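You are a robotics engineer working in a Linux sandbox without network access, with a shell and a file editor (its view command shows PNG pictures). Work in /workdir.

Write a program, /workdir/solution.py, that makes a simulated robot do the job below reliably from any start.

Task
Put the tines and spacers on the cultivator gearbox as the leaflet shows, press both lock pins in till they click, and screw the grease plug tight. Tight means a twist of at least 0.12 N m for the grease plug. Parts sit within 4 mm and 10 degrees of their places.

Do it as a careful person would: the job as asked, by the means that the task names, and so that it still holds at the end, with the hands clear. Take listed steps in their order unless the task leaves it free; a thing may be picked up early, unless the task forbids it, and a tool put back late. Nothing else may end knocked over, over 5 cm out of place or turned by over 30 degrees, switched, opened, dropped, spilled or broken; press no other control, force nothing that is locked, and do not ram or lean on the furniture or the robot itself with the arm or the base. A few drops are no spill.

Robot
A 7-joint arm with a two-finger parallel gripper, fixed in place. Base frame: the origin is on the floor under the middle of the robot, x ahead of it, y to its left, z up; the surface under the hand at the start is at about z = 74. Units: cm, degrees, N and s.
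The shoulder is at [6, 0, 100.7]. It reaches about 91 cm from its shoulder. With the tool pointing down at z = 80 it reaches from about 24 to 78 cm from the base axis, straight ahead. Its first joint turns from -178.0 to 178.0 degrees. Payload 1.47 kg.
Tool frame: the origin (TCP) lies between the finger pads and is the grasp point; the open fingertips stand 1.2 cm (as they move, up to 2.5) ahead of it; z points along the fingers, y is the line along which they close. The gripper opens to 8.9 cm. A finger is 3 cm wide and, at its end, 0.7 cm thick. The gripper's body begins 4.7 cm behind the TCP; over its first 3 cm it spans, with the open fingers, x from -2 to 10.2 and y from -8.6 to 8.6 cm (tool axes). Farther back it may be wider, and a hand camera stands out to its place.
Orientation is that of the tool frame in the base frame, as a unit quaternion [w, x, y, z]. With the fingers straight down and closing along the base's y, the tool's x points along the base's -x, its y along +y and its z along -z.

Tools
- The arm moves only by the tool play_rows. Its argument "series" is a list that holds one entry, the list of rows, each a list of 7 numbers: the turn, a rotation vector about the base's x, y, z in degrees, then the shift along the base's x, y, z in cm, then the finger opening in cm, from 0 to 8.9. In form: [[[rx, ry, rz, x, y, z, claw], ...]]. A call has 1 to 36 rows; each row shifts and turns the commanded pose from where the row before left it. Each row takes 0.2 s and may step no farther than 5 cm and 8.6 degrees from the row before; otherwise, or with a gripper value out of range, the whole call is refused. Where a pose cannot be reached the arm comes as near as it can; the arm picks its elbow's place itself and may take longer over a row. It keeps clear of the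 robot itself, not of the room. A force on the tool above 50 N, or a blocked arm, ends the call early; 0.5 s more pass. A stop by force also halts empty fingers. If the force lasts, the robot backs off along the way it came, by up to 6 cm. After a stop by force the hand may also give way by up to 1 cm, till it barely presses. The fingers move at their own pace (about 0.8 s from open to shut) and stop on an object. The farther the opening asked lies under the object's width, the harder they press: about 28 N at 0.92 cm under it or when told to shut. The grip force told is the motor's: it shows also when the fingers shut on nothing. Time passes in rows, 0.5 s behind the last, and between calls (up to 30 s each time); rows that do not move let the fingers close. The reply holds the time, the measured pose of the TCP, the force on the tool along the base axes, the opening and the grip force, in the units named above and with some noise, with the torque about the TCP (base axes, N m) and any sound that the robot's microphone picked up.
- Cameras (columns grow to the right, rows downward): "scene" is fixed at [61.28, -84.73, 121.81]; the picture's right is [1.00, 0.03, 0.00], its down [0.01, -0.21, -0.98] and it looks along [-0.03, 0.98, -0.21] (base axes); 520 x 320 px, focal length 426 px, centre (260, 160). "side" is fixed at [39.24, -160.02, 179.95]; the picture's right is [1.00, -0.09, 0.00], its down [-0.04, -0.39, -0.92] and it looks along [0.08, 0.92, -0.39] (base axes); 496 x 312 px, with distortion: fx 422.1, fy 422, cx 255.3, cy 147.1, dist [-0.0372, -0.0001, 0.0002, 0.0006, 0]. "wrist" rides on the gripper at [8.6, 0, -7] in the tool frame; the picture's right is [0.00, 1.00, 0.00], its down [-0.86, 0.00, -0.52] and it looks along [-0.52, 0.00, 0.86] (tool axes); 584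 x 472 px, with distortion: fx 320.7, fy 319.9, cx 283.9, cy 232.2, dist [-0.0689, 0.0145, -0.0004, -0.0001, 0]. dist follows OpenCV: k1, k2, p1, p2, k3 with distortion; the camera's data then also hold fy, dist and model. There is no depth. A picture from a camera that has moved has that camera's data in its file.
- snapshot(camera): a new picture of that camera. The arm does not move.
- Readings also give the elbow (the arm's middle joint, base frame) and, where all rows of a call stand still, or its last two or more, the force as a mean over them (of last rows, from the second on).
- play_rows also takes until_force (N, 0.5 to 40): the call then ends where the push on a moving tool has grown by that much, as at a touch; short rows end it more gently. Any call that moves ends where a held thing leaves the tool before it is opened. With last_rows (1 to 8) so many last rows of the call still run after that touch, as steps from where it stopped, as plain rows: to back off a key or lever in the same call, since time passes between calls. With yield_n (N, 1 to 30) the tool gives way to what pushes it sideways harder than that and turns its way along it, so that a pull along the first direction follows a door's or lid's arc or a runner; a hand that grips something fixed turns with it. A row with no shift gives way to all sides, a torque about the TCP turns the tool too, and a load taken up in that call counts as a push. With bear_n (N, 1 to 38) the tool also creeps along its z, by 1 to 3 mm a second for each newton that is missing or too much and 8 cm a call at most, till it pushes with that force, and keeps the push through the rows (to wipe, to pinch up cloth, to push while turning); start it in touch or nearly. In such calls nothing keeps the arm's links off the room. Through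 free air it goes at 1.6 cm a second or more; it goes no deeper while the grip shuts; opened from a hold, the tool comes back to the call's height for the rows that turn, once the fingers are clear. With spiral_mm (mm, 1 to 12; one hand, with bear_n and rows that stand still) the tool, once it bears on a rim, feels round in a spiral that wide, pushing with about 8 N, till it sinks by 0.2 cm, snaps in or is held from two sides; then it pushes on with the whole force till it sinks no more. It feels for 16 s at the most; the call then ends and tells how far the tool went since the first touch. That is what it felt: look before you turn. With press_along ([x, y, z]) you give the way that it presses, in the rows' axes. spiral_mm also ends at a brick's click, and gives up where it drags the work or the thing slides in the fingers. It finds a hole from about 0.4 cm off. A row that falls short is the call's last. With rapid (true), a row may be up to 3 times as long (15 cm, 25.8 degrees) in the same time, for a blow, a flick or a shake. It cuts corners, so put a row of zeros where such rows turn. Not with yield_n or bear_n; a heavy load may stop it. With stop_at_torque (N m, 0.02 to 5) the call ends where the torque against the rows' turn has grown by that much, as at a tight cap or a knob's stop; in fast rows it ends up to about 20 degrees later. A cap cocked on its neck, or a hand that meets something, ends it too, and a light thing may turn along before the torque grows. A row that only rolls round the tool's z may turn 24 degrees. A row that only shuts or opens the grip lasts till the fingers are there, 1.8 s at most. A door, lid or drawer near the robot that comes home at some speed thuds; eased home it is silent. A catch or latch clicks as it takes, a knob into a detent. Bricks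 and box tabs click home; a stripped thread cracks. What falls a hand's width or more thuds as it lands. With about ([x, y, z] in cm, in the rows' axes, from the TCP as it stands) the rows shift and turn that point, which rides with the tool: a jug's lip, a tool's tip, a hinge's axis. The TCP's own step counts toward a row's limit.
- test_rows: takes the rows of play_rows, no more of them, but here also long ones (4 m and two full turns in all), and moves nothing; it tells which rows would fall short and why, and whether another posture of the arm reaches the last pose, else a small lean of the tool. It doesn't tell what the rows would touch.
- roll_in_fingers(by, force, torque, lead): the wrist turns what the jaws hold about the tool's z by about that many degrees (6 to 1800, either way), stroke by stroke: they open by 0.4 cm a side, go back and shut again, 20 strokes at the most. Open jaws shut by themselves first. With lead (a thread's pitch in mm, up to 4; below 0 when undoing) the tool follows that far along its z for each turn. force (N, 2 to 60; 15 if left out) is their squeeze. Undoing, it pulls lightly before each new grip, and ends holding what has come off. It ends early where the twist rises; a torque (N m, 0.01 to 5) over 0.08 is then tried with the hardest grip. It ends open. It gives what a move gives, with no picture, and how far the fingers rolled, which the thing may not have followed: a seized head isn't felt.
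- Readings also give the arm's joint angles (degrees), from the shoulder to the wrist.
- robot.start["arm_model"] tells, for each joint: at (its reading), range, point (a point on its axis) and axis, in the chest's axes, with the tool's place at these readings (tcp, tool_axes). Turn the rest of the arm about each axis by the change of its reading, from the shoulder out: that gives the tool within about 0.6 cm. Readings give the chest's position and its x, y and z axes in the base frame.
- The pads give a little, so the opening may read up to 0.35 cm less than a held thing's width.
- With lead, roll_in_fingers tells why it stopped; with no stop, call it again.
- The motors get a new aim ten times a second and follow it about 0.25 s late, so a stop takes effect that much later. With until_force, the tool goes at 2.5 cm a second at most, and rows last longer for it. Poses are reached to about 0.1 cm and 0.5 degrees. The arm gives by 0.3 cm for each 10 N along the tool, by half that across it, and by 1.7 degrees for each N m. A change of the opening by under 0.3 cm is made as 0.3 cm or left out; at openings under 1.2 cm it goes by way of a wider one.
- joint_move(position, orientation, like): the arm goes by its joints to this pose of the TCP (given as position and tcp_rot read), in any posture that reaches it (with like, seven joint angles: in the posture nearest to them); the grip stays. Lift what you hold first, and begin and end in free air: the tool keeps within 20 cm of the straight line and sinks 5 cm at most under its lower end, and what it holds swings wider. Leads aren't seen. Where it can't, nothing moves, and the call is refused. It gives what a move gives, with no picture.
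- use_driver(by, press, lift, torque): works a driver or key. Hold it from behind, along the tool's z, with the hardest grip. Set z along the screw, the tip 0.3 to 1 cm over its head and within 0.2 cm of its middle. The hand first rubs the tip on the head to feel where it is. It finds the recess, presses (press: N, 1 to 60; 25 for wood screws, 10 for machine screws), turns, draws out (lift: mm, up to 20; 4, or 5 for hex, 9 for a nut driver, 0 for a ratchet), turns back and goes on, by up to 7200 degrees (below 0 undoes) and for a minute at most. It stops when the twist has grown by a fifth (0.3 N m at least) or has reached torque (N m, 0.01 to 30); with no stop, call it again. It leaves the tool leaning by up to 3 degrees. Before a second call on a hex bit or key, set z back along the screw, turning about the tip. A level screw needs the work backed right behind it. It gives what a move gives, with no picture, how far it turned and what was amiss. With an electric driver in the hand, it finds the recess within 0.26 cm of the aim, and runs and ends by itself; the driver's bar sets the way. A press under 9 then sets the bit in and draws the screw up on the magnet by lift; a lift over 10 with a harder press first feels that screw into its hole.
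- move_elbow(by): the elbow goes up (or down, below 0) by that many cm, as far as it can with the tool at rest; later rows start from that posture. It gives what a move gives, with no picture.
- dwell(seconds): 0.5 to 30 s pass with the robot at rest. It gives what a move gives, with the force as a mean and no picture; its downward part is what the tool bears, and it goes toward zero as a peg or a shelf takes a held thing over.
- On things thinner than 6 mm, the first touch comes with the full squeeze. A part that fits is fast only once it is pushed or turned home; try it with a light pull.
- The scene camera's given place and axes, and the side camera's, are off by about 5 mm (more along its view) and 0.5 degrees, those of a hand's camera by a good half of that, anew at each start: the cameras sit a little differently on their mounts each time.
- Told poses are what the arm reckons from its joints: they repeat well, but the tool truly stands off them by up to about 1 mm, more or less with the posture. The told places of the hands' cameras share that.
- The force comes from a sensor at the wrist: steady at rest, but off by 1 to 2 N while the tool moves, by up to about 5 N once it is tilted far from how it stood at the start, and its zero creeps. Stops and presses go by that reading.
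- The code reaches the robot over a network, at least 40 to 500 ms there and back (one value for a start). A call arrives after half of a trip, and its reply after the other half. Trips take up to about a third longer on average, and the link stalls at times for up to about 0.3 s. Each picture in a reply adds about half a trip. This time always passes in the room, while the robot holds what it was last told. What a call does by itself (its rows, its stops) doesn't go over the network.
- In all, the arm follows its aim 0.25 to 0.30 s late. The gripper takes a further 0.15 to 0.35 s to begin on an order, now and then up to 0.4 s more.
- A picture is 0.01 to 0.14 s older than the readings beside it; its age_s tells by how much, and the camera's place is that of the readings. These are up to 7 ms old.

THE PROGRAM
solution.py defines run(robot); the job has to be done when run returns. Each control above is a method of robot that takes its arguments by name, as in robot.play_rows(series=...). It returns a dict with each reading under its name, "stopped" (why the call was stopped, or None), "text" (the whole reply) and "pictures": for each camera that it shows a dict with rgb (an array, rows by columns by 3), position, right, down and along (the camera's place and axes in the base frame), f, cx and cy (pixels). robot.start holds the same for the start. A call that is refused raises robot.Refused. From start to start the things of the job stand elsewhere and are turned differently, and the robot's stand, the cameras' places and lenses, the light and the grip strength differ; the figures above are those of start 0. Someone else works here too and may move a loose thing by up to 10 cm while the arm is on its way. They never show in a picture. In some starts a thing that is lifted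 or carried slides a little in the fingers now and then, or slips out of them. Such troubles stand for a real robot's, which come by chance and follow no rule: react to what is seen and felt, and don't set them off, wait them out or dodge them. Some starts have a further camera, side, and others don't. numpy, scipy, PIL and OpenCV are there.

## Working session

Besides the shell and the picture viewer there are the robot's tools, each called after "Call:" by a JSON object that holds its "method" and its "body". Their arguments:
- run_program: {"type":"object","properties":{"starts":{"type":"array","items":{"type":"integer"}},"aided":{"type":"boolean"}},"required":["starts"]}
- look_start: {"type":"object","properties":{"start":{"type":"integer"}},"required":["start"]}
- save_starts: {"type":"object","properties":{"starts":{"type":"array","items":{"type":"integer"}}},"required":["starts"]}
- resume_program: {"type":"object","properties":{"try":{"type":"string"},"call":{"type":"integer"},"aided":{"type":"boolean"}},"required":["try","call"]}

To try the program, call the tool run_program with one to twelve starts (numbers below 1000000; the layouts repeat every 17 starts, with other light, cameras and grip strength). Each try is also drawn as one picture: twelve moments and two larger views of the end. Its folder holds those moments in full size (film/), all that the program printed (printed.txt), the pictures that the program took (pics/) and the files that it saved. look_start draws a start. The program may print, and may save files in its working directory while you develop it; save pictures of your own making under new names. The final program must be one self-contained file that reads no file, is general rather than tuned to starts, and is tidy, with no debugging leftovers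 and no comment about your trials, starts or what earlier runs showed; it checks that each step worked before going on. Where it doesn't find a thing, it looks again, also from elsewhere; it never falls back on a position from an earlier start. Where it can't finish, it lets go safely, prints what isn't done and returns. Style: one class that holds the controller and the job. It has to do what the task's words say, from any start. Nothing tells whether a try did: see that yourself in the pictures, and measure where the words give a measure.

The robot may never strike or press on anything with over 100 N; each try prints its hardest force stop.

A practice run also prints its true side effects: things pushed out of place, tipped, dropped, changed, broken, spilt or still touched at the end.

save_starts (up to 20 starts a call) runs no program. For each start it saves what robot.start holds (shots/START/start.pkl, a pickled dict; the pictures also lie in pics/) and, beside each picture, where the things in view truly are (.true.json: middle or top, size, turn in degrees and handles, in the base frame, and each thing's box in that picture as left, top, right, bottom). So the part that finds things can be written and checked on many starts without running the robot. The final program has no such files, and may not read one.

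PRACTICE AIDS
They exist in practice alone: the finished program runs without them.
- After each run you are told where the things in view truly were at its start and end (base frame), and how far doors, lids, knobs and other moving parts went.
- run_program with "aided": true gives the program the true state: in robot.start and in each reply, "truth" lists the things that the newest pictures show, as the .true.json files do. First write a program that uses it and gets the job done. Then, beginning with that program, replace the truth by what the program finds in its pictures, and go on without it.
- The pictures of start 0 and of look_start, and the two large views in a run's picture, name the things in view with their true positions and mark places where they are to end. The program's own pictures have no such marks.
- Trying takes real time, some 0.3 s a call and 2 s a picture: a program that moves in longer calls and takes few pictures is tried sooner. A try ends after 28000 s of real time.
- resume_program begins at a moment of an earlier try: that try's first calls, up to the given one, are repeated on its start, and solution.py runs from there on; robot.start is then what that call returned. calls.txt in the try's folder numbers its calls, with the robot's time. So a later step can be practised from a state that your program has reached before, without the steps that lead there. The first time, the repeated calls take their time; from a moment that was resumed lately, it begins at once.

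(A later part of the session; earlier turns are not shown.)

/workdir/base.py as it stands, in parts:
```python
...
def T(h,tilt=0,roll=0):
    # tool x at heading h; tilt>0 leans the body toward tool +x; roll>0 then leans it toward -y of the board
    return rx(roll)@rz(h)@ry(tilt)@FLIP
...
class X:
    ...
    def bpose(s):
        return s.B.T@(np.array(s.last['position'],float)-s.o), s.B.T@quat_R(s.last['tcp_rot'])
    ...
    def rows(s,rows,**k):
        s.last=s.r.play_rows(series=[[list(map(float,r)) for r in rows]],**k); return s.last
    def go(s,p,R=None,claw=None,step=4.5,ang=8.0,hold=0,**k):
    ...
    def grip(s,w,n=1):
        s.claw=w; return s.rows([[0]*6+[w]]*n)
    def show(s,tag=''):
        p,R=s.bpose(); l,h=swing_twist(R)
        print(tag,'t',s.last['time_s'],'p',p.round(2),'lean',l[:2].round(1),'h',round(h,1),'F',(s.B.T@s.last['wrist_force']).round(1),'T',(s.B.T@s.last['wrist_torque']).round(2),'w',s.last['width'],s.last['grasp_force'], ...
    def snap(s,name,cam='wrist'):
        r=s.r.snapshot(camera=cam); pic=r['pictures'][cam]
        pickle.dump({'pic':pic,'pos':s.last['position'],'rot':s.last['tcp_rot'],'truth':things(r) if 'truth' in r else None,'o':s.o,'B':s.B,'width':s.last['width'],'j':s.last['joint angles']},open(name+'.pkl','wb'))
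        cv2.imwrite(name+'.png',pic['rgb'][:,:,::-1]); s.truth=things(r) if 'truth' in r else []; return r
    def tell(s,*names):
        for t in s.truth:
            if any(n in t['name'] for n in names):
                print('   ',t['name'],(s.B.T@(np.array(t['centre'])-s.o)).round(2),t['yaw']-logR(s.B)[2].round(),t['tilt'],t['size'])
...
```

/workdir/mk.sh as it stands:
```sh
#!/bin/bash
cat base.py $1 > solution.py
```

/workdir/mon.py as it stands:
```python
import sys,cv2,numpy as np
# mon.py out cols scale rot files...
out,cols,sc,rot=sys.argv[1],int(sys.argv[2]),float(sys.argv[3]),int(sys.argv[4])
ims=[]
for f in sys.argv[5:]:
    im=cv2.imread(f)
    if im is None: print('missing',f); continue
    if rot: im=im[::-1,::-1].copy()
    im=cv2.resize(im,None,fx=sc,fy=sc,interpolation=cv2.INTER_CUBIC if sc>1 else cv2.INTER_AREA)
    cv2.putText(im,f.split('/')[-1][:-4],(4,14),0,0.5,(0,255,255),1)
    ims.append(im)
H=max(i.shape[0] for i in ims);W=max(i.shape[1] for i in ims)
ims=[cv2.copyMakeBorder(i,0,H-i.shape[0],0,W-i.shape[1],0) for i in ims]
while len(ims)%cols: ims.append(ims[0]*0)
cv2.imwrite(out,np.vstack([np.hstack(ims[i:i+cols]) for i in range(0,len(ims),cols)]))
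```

```bash
cd /workdir; cat > e9.py <<'EOF'
def txt(x): print('      ',[l for l in x.last['text'].split('\n') if not any(l.startswith(k) for k in('time_s','position','tcp_rot','wrist_','width','grasp_f','joint','elbow','chest','truth'))],{k:x.last[k] for k in x.last if k not in ('stopped', 'text', 'time_s', 'position', 'tcp_rot', 'wrist_force', 'wrist_torque', 'width', 'grasp_force', 'joint angles', 'elbow', "joints allow a turn about the tool's z of", 'chest position', 'chest axes', 'truth', 'pictures') and not k.startswith('stopped')})
def run(robot):
    x=X(robot,[38.18376618-1.06066,38.18376618-1.06066,75],-45); x.claw=1.5
    x.last=robot.dwell(seconds=0.5); x.show('start')
    for i in range(6):
        x.last=robot.roll_in_fingers(by=360,force=15,torque=0.2,lead=1.5); x.show('roll'); txt(x); x.snap('roll%d'%i); x.tell('plug')
        if 'twist' in x.last['text'] or 'tight' in x.last['text']: break
    x.claw=4.0; x.grip(4.0); p,R=x.bpose(); x.go(p+[0,0,6],R); x.snap('plug_done'); x.tell('plug')
    x.go([15.55,0,24],T(0,0),claw=0); x.grip(0)
    R=T(0,0,0); gt=np.array([0,0,2.45]); q=lambda z:np.array([15.55,0,11.7+z])-R@gt
    x.go(q(3.2),R); x.go(q(1.0),R,until_force=3,step=0.2); x.show('touch'); pp,RR=x.bpose(); print('tip',pp+RR@gt)
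    for f in (20,30,38):
        x.rows([[0,0,0,0,0,0,0]]*12,bear_n=f,yield_n=2); pp,RR=x.bpose(); print('tip',(pp+RR@gt).round(2),x.last['wrist_force']); txt(x)
    x.rows([[0,0,0,0,0,1.5,0]]*4); x.go([24,-3,15],T(0,40),claw=8.0); x.snap('pin_done'); x.tell('pin')
    x.go([17,-9,19],T(-60,45),claw=8.0); x.snap('pin_done2'); x.tell('pin')
    x.go([15.55,0,22],T(0,0),claw=3); x.go([15.55,0,15.2],T(0,0),step=1); x.grip(0.3); x.show('pin gripped')
    for i in range(14):
        x.rows([[0,0,0,0,0,0.12,0.3]]); pp,RR=x.bpose(); print('tcp',pp.round(2),x.last['wrist_force'],x.last['width'],end=''); txt(x)
        if i%3==2: x.snap('pull'); x.tell('pin')
EOF
./mk.sh e9.py
```

```text
(no output)
```

Call:
{"method": "resume_program", "body": {"try": "010_start9", "call": 65, "aided": true}}

```text
start 9: the program ran to its end; ended at 212 s after 43 calls; force stops 0; side effects: cu pin r is still touched; picture: runs/011_start9/film.png
truly, at the start (base frame, cm): dust cap middle [14.9, 41.1, 77.3], turned -135.0 degrees; short spacer middle [10.7, 45.3, 76.3], turned -135.0 degrees; star tine middle [19.4, 58.3, 82.7], turned 45.0 degrees; long spacer middle [5.9, 50.0, 76.3], turned -135.0 degrees; star tine middle [13.0, 64.7, 82.7], turned 45.0 degrees; end collar middle [1.2, 54.7, 76.7], turned -135.0 degrees; dust cap middle [41.1, 14.9, 77.3], turned -135.0 degrees; short spacer middle [45.3, 10.7, 76.3], turned -135.0 degrees; star tine middle [58.3, 19.4, 82.7], turned 45.0 degrees; long spacer middle [50.0, 5.9, 76.3], turned -135.0 degrees; star tine middle [64.7, 13.0, 82.7], turned 45.0 degrees; end collar middle [54.7, 1.2, 76.7], turned -135.0 degrees; lock pin middle [29.1, 21.2, 75.6], turned 27.0 degrees; grease plug middle [38.9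, 20.9, 76.1], turned 22.0 degrees; cultivator gearbox middle [38.2, 38.2, 83.6], turned -45.0 degrees
truly, at the end (base frame, cm): dust cap middle [14.9, 41.1, 77.3], turned -135.0 degrees; short spacer middle [10.7, 45.3, 76.3], turned -135.0 degrees; star tine middle [19.4, 58.3, 82.7], turned 45.0 degrees; long spacer middle [5.9, 50.0, 76.3], turned -135.0 degrees; star tine middle [13.1, 64.7, 82.7], turned 45.0 degrees; end collar middle [1.3, 54.7, 76.7], turned -135.0 degrees; dust cap middle [41.1, 14.9, 77.3], turned -135.0 degrees; short spacer middle [45.3, 10.7, 76.3], turned -135.0 degrees; star tine middle [58.3, 19.4, 82.7], turned 45.0 degrees; star tine middle [64.8, 13.0, 82.7], turned 45.0 degrees; lock pin middle [17.2, 31.5, 75.6], turned 79.0 degrees; lock pin middle [48.1, 26.2, 88.1], turned -60.0 degrees; grease plug middle [37.1, 37.1, 91.7], turned 114.0 degrees; cultivator gearbox middle [38.2, 38.2, 83.6], turned -45.0 degrees; tine kit board middle [35.7, 35.7, 78.3], turned -45.0 degrees; tine leaflet middle [57.7, 63.1, 87.3], turned -35.0 degrees
se now lies on the row's line, as far along as the tool got
touch t 177.6 p [15.56 -0.04 16.57] lean [-0.1  0.5] h -0.0 F [-0.1 -0.8  0.9] T [0.02 0.01 0.01] w 0.0 19.5 j [ 18   8  14 116  -2  56  78] D 44.8 stopped in row 7: the force on the tool changed by as much as was asked; the commanded pose now lies on the row's line, as far along as the tool got
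tip [15.54344132 -0.04271606 14.12008326]
tip [15.52 -0.03 14.05] [-1.0, -1.0, 18.5]
       ['mean force: [-2.65, -1.88, 17.6]'] {'mean force': [-2.65, -1.88, 17.6]}
tip [15.52 -0.03 13.5 ] [-0.8, -0.5, 29.2]
       ['mean force: [-2.31, -1.28, 27.16]', 'heard: snap'] {'mean force': [-2.31, -1.28, 27.16], 'heard': 'snap'}
tip [15.52 -0.06 13.49] [-1.3, -0.3, 38.1]
       ['mean force: [-1.8, -0.77, 37.19]'] {'mean force': [-1.8, -0.77, 37.19]}
SHORT [24. -3. 15.] [24.06 -2.86 15.55] reach 51.8
    lock pin [-10.11 -18.06   0.6 ] 124.0 90 [1.3, 1.3, 4.1]
SHORT [17. -9. 19.] [16.98 -9.19 18.5 ] reach 26.5
    lock pin [15.56 -0.03 11.5 ] -17.0 1 [1.3, 1.3, 4.1]
pin gripped t 199.2 p [15.58 -0.   15.19] lean [-0.   0.1] h 0.2 F [-0.2  0.5  0.2] T [ 0.01 -0.04  0.01] w 1.27 24.9 j [  6  10  27 117  -6  54  80] D 44.3 
tcp [15.58 -0.   15.19] [0.6, 0.7, -2.1] 1.27       [] {}
tcp [15.58 -0.   15.19] [0.9, 0.9, -4.8] 1.27       [] {}
tcp [15.58 -0.   15.19] [0.9, 0.9, -7.8] 1.27       [] {}
    lock pin [-10.11 -18.06   0.6 ] 124.0 90 [1.3, 1.3, 4.1]
    lock pin [15.56 -0.03 11.5 ] -17.0 0 [1.3, 1.3, 4.1]
tcp [15.58 -0.   15.19] [1.0, 0.9, -11.1] 1.27       [] {}
tcp [15.58 -0.02 15.25] [1.4, 1.1, -14.9] 1.27       [] {}
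tcp [15.56 -0.03 15.33] [1.2, 1.0, -15.0] 1.27       [] {}
    lock pin [-10.11 -18.06   0.6 ] 124.0 90 [1.3, 1.3, 4.1]
    lock pin [15.56 -0.03 11.7 ] -17.0 1 [1.3, 1.3, 4.1]
tcp [15.55 -0.03 15.47] [1.5, 1.1, -15.2] 1.27       [] {}
tcp [15.57 -0.05 15.57] [1.4, 1.0, -15.1] 1.27       [] {}
tcp [15.58  0.03 16.36] [-1.0, -0.7, -3.7] 1.27       [] {}
    lock pin [-10.11 -18.06   0.6 ] 124.0 90 [1.3, 1.3, 4.1]
    lock pin [15.49  0.04 12.6 ] -16.0 0 [1.3, 1.3, 4.1]
tcp [15.57  0.01 16.36] [1.7, 0.6, -1.1] 1.27       [] {}
tcp [15.54 -0.   16.37] [1.8, 0.7, -2.0] 1.27       [] {}
tcp [15.54  0.01 16.37] [1.4, 0.6, -4.8] 1.27       [] {}
    lock pin [-10.11 -18.06   0.6 ] 124.0 90 [1.3, 1.3, 4.1]
    lock pin [15.49  0.04 12.6 ] -15.0 1 [1.3, 1.3, 4.1]
tcp [15.54  0.   16.52] [0.8, 0.2, -5.1] 1.27       [] {}
tcp [15.55  0.06 16.87] [0.0, -0.2, 0.0] 1.27       ['heard: pop'] {'heard': 'pop'}
```

```bash
cd /workdir; head -24 runs/011_start9/printed.txt | cut -c1-420; head -20 runs/011_start9/calls.txt | tail -5; tail -45 runs/011_start9/calls.txt | head -20; cd runs/011_start9; python ../../mon.py ../../v/a.png 3 0.9 1 roll0.png roll1.png roll2.png plug_done.png pin_done.png pin_done2.png
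```

```text
start t 73.5 p [ 0.03  0.01 19.73] lean [0.3 0.1] h 90.3 F [-0.4 -0.1  0.2] T [ 0.06 -0.05  0.02] w 2.48 25.5 j [ 31   4  20 116  -2  60   6] D 44.8 
roll t 102.0 p [ 0.01 -0.   19.68] lean [-0.  -0.1] h 89.9 F [-0.1 -0.1 -0.1] T [ 0.01 -0.02  0.  ] w 3.76 0.1 j [ 28   4  22 116  -2  60   6] D 44.9 
       ['mean force: [-0.24, 0.13, -0.09]', 'fingers rolled: 360.0', 'strokes: 4'] {'mean force': [-0.24, 0.13, -0.09], 'fingers rolled': 360.0, 'strokes': 4}
    grease plug [ 0.   -0.03 17.  ] 157.0 0 [2.5, 2.5, 2.2]
roll t 131.3 p [ 0.   -0.02 19.58] lean [ 0.  -0.3] h 89.8 F [ 0.3 -0.1  0.1] T [0.04 0.04 0.01] w 3.76 0.1 j [ 27   4  23 116  -2  60   7] D 44.9 
       ['mean force: [-0.03, -0.4, 0.08]', 'fingers rolled: 360.0', 'strokes: 4'] {'mean force': [-0.03, -0.4, 0.08], 'fingers rolled': 360.0, 'strokes': 4}
    grease plug [ 0.   -0.03 16.8 ] 156.0 0 [2.5, 2.5, 2.2]
roll t 167.6 p [-0.02  0.06 19.53] lean [ 0.4 -0.9] h 92.3 F [-0.3 -0.1 -0.2] T [ 0.02 -0.04  0.01] w 3.76 0.0 j [ 26   4  24 116  -3  60   5] D 44.8 the twist at the wrist rose to the torque asked for
       ['mean force: [-0.3, 0.12, -0.23]', 'fingers rolled: 322.0', 'strokes: 5', 'stopped: the twist at the wrist rose to the torque asked for'] {'mean force': [-0.3, 0.12, -0.23], 'fingers rolled': 322.0, 'strokes': 5}
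    grease plug [ 0.   -0.03 16.7 ] 159.0 0 [2.5, 2.5, 2.2]
    grease plug [ 0.   -0.03 16.7 ] 159.0 0 [2.5, 2.5, 2.2]
STOP stopped in row 7: the force on the tool changed by as much as was asked; the commanded pose now lies on the row's line, as far along as the tool got
touch t 177.6 p [15.56 -0.04 16.57] lean [-0.1  0.5] h -0.0 F [-0.1 -0.8  0.9] T [0.02 0.01 0.01] w 0.0 19.5 j [ 18   8  14 116  -2  56  78] D 44.8 stopped in row 7: the force on the tool changed by as much as was asked; the commanded pose now lies on the row's line, as far along as the tool got
tip [15.54344132 -0.04271606 14.12008326]
tip [15.52 -0.03 14.05] [-1.0, -1.0, 18.5]
       ['mean force: [-2.65, -1.88, 17.6]'] {'mean force': [-2.65, -1.88, 17.6]}
tip [15.52 -0.03 13.5 ] [-0.8, -0.5, 29.2]
       ['mean force: [-2.31, -1.28, 27.16]', 'heard: snap'] {'mean force': [-2.31, -1.28, 27.16], 'heard': 'snap'}
tip [15.52 -0.06 13.49] [-1.3, -0.3, 38.1]
       ['mean force: [-1.8, -0.77, 37.19]'] {'mean force': [-1.8, -0.77, 37.19]}
SHORT [24. -3. 15.] [24.06 -2.86 15.55] reach 51.8
    lock pin [-10.11 -18.06   0.6 ] 124.0 90 [1.3, 1.3, 4.1]
SHORT [17. -9. 19.] [16.98 -9.19 18.5 ] reach 26.5
    lock pin [15.56 -0.03 11.5 ] -17.0 1 [1.3, 1.3, 4.1]
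16 24.8 s play_rows
17 24.9 s snapshot
18 26.2 s play_rows
19 26.3 s snapshot
20 28.6 s play_rows
64 72.2 s play_rows
65 72.3 s snapshot
66 73.5 s dwell
67 102.0 s roll_in_fingers
68 102.1 s snapshot
69 131.3 s roll_in_fingers
70 131.5 s snapshot
71 167.6 s roll_in_fingers
72 167.7 s snapshot
73 169.1 s play_rows
74 170.1 s play_rows
75 170.2 s snapshot
76 173.5 s play_rows
77 174.6 s play_rows
78 175.6 s play_rows
79 177.6 s play_rows
80 180.6 s play_rows
81 183.6 s play_rows
82 186.8 s play_rows
83 188.2 s play_rows
```

View /workdir/v/a.png

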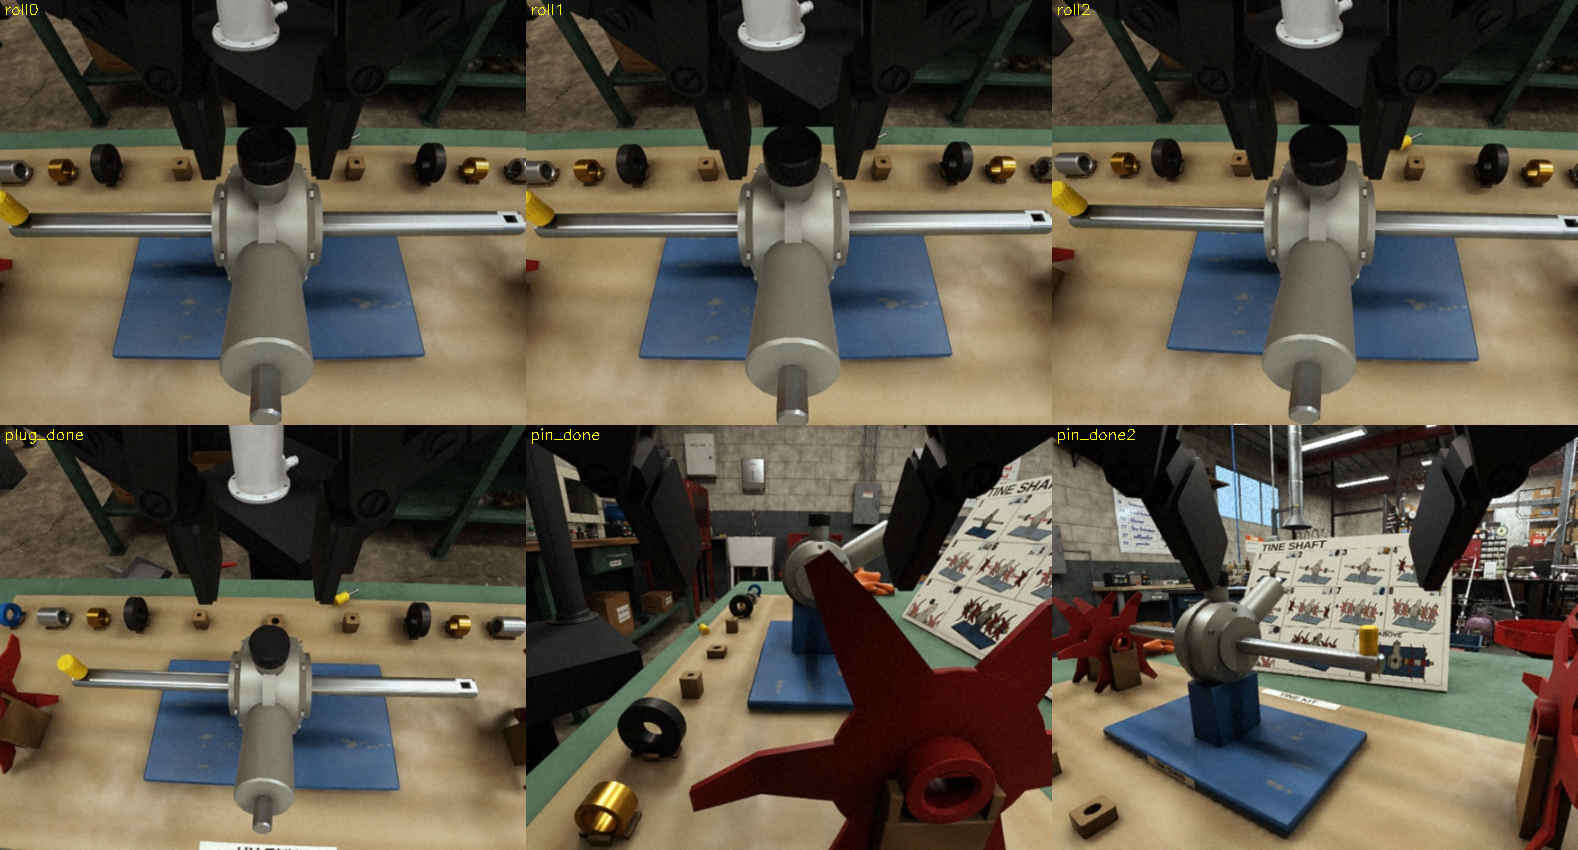

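```bash
cd /workdir/runs/006_start9; python ../../mon.py ../../v/a.png 4 0.8 1 cap_pre.png cap_held.png short_pre.png short_front.png long_held.png long_front.png collar_held.png collar_front.png t1_pre0.png t1_held.png t2_front.png t2_left.png; cat printed.txt | grep -v "star tine" | cut -c1-150 | head -70
```

```text
cap at t 11.5 p [ 19.4  -13.05   4.03] lean [-0.1  0.1] h -0.2 F [ 0.2 -0.5  0. ] T [0.07 0.01 0.  ] w 6.19 0.1 j [ 22   4   0 147   0  30  67] D 31.0
cap gripped t 12.9 p [ 19.4  -13.04   4.06] lean [-0.1 -0. ] h -0.2 F [ 0.3 -0.4  0.3] T [0.04 0.04 0.  ] w 4.56 24.7 j [ 22   4   0 147   0  30  67] 
    dust cap [-18.53 -12.9    2.3 ] -90.0 90 [4.6, 4.6, 1.2]
    dust cap [ 18.53 -13.04   7.3 ] -86.0 90 [4.6, 4.6, 1.2]
cap front t 18.4 p [19.16 -0.73 12.54] lean [24.8 -0.4] h -0.3 F [-0.   0.1  0.2] T [-0.06 -0.   -0.02] w 4.56 24.3 j [ 33   2  -5 140  27  16  49] D 
cap on t 20.8 p [16.04 -0.77 12.57] lean [25.   0.3] h 0.2 F [0.2 0.1 0.3] T [-0.04  0.03 -0.01] w 4.56 24.3 j [ 35   0  -3 142  25  14  54] D 32.6 
cap home t 26.3 p [ 4.5  -0.78 12.58] lean [25.  -0.1] h -0.2 F [ 5.7 -1.5  1. ] T [-0.04 -0.01  0.07] w 4.56 24.6 j [ 39  -2   6 147   1  10  89] D 3
    dust cap [-18.53 -12.9    2.3 ] -90.0 90 [4.6, 4.6, 1.2]
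    dust cap [ 3.61  0.04 11.  ] 89.0 90 [4.6, 4.6, 1.2]
   centre by arm [ 3.56 -0.04 11.01]
    dust cap [-18.53 -12.9    2.3 ] -90.0 90 [4.6, 4.6, 1.2]
    dust cap [ 3.61  0.04 10.9 ] 90.0 90 [4.6, 4.6, 1.2]
short at t 35.6 p [ 25.15 -13.04   3.2 ] lean [-0.1  0.2] h -0.3 F [ 0.  -0.3 -0.1] T [0.04 0.   0.  ] w 4.28 0.0 j [ 26   9 -12 141   4  30  57] D 33
short gripped t 36.9 p [ 25.26 -13.04   3.2 ] lean [-0.1  0.2] h -0.3 F [ 0.1 -0.4  0.1] T [ 0.03 -0.01 -0.01] w 2.68 24.7 j [ 26   9 -12 141   4  30 
    short spacer [-24.47 -12.9    1.3 ] -90.0 90 [2.7, 2.7, 1.6]
    short spacer [ 24.47 -12.9    6.4 ] -82.0 90 [2.7, 2.7, 1.6]
short front t 42.6 p [19.23 -0.86 12.62] lean [24.9  0.4] h 0.2 F [ 0.1 -0.1 -0.2] T [-0.01  0.01 -0.01] w 2.68 24.8 j [ 42   2 -15 140  29  16  46] D
short on t 45.0 p [16.12 -0.8  12.72] lean [24.9  0.4] h 0.2 F [ 0.1 -0.2 -0.1] T [-0.01  0.01 -0.01] w 2.68 25.1 j [ 44   0 -13 142  24  14  54] D 32
short home t 50.0 p [ 5.8  -0.75 12.74] lean [25.  -0.4] h -0.5 F [ 4.4  0.  -0.9] T [-0.02 -0.04 -0.01] w 2.68 24.8 j [ 47  -3  -4 147   1  11  88] D
    short spacer [-24.47 -12.9    1.3 ] -90.0 90 [2.7, 2.7, 1.6]
    short spacer [ 5.02  0.04 11.1 ] 89.0 90 [2.7, 2.7, 1.6]
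   centre by arm [ 4.96  0.05 11.02]
    short spacer [-24.47 -12.9    1.3 ] -90.0 90 [2.7, 2.7, 1.6]
    short spacer [ 5.02  0.04 10.9 ] 90.0 90 [2.7, 2.7, 1.6]
t1 at t 63.4 p [27.44 -1.35  9.81] lean [60.2 -0.2] h 89.8 F [-0.1  0.1  1. ] T [-0.16 -0.01 -0.06] w 1.96 0.0 j [ 123  -49 -120  148  -21  -32  -44] 
t1 gripped t 64.6 p [27.41 -1.35  9.81] lean [60.1 -0.1] h 90.2 F [0.7 0.6 1.6] T [-0.08 -0.   -0.09] w 0.29 25.8 j [ 123  -49 -120  148  -21  -32  -4
t1 lifted t 66.4 p [27.45 -1.39 16.84] lean [59.7  0.1] h 89.9 F [-0.1 -0.1 -2.4] T [-0.23 -0.   -0.05] w 0.29 25.7 j [ 110  -41 -103  150  -21  -22  
    tine kit board [-0.   -2.01  3.3 ] 0.0 0 [82.0, 32.0, 8.5]
t1 front t 69.7 p [18.74 -3.78 13.19] lean [59.8  0.2] h 90.0 F [-0.4 -0.1 -2.4] T [-0.22 -0.02 -0.09] w 0.29 25.4 j [ 124  -34 -111  162  -14  -42  -
t1 on t 72.5 p [15.1  -3.79 13.12] lean [60.1  0.2] h 89.8 F [-0.2 -0.8 -3.3] T [-0.29  0.01 -0.02] w 0.29 25.8 j [ 132  -33 -111  165   -7  -49  -35]
t1 home t 76.5 p [ 6.96 -3.78 13.11] lean [60.1 -0.6] h 89.5 F [ 4.1 -1.6 -3.7] T [-0.3  -0.06 -0.13] w 0.29 25.4 j [ 155  -31 -112  167   12  -61  -3
    tine kit board [-0.   -2.01  3.3 ] 0.0 0 [82.0, 32.0, 8.5]
    tine leaflet [-3.82 32.92 12.3 ] 10.0 0 [42.0, 19.3, 26.5]
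   centre by arm [ 7.   -0.   10.94]
    tine kit board [-0.   -2.01  3.3 ] 0.0 0 [82.0, 32.0, 8.5]
long at t 90.2 p [ 32.45 -13.01   3.22] lean [0.2 0.2] h -0.1 F [-0.1  0.1 -0.1] T [-0.01 -0.    0.01] w 4.28 0.0 j [ 143  -64 -108  101  114  -69  -7
long gripped t 91.6 p [ 32.43 -13.     3.22] lean [0.2 0.2] h -0.1 F [-0.1 -0.1  0. ] T [-0.02 -0.01  0.  ] w 2.68 24.7 j [ 143  -64 -108  101  114  -
    long spacer [-31.18 -12.97   1.3 ] -90.0 90 [2.7, 2.7, 3.0]
    long spacer [ 31.32 -12.97   6.4 ] -81.0 90 [2.7, 2.7, 3.0]
long front t 97.1 p [20.36 -0.73 12.67] lean [24.7  0. ] h 0.1 F [ 0.1 -0.1 -0.4] T [-0.03 -0.   -0.01] w 2.68 25.0 j [147 -47 -98 112 116 -48 -59] D 
long on t 99.5 p [17.22 -0.75 12.76] lean [24.7  0. ] h 0.1 F [-0.2 -0.1 -1. ] T [ 0.01 -0.03 -0.02] w 2.68 25.2 j [150 -43 -98 115 117 -45 -54] D 33.
long home t 103.0 p [10.91 -0.79 12.77] lean [25.2 -0.2] h -0.2 F [ 6.6 -1.   0.5] T [-0.06 -0.06  0.03] w 2.68 25.0 j [156 -37 -99 120 116 -42 -42] D
    long spacer [-31.18 -12.97   1.3 ] -90.0 90 [2.7, 2.7, 3.0]
    long spacer [ 9.69  0.04 11.1 ] 89.0 90 [2.7, 2.7, 3.0]
   centre by arm [ 9.72  0.02 11.06]
SHORT [11.91065763 -2.9023724  17.30153894] [11.5  -2.9  17.37] reach 30.8
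    long spacer [-31.18 -12.97   1.3 ] -90.0 90 [2.7, 2.7, 3.0]
    long spacer [ 9.69  0.04 10.9 ] 90.0 90 [2.7, 2.7, 3.0]
t2 at t 116.5 p [36.55 -1.43  9.81] lean [60.1 -0.2] h 89.8 F [-0.2  0.1  0.6] T [-0.1  -0.   -0.05] w 1.99 0.1 j [ 113  -88  -87  125   73  -34 -156]
t2 gripped t 117.9 p [36.47 -1.39  9.82] lean [60.1 -0.3] h 89.8 F [ 0.1 -0.1  0.8] T [-0.06 -0.01 -0.01] w 0.29 25.6 j [ 113  -88  -87  125   72  -34
t2 lifted t 119.7 p [36.54 -1.4  16.85] lean [59.9 -0.4] h 89.8 F [-0.4  0.4 -2.4] T [-0.23 -0.01 -0.08] w 0.29 25.9 j [ 114  -82  -79  121   86  -36 
    tine kit board [-0.   -2.01  3.3 ] 0.0 0 [82.0, 32.0, 8.5]
t2 front t 123.8 p [18.85 -3.77 13.11] lean [60.1  0.5] h 90.1 F [-0.2  0.1 -2.4] T [-0.23 -0.   -0.05] w 0.29 25.5 j [ 120  -93  -84  156   44  -60 -
t2 on t 126.7 p [15.   -3.81 13.16] lean [60.  -0.2] h 90.2 F [ 0.  -1.3 -4.2] T [-0.3  -0.01 -0.1 ] w 0.29 25.5 j [ 127  -94  -85  159   38  -69 -111
t2 home t 128.7 p [12.35 -3.77 13.15] lean [59.9 -0.7] h 89.6 F [ 5.9 -4.  -4.3] T [-0.42 -0.08 -0.16] w 0.29 25.9 j [ 133  -91  -87  160   35  -73 -1
    tine kit board [-0.   -2.01  3.3 ] 0.0 0 [82.0, 32.0, 8.5]
    tine leaflet [-3.82 32.92 12.3 ] 10.0 0 [42.0, 19.3, 26.5]
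   centre by arm [12.39  0.   10.96]
    tine kit board [-0.   -2.01  3.3 ] 0.0 0 [82.0, 32.0, 8.5]
collar at t 141.8 p [ 39.14 -13.08   3.32] lean [-0.   9.7] h 0.2 F [-0.1 -0.2  0. ] T [ 0.03 -0.01  0.01] w 4.99 0.0 j [ 150  -68 -121   71  133  -74
collar gripped t 143.3 p [ 39.17 -13.04   3.36] lean [ 0.3 10.1] h -0.5 F [ 0.  -0.1  0. ] T [ 0.04 -0.02  0.  ] w 3.4 24.8 j [ 150  -68 -121   70  13
    end collar [-37.83 -12.97   1.7 ] -90.0 90 [3.4, 3.4, 1.0]
    end collar [ 37.83 -12.97   6.7 ] -88.0 90 [3.4, 3.4, 1.0]
collar front t 149.7 p [19.47 -0.74 12.47] lean [24.9 10.3] h 2.2 F [ 0.1  0.1 -0.2] T [-0.04 -0.    0.  ] w 3.4 25.1 j [ 149  -43 -108  104  144  -41
collar on t 152.2 p [16.33 -0.67 12.52] lean [24.9 10.3] h 2.3 F [ 0.1  0.1 -0.1] T [-0.04 -0.   -0.01] w 3.4 24.4 j [ 151  -40 -109  107  146  -38  -
collar home t 153.4 p [15.46 -0.69 12.49] lean [24.5 10.3] h 1.8 F [4.2 1.3 0.2] T [-0.04 -0.   -0.03] w 3.4 24.4 j [ 152  -39 -109  108  146  -38  -8
    end collar [-37.83 -12.97   1.7 ] -90.0 90 [3.4, 3.4, 1.0]
    end collar [14.07  0.04 11.  ] 90.0 90 [3.4, 3.4, 1.0]
   centre by arm [14.06  0.   11.01]
    end collar [-37.83 -12.97   1.7 ] -90.0 90 [3.4, 3.4, 1.0]
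```

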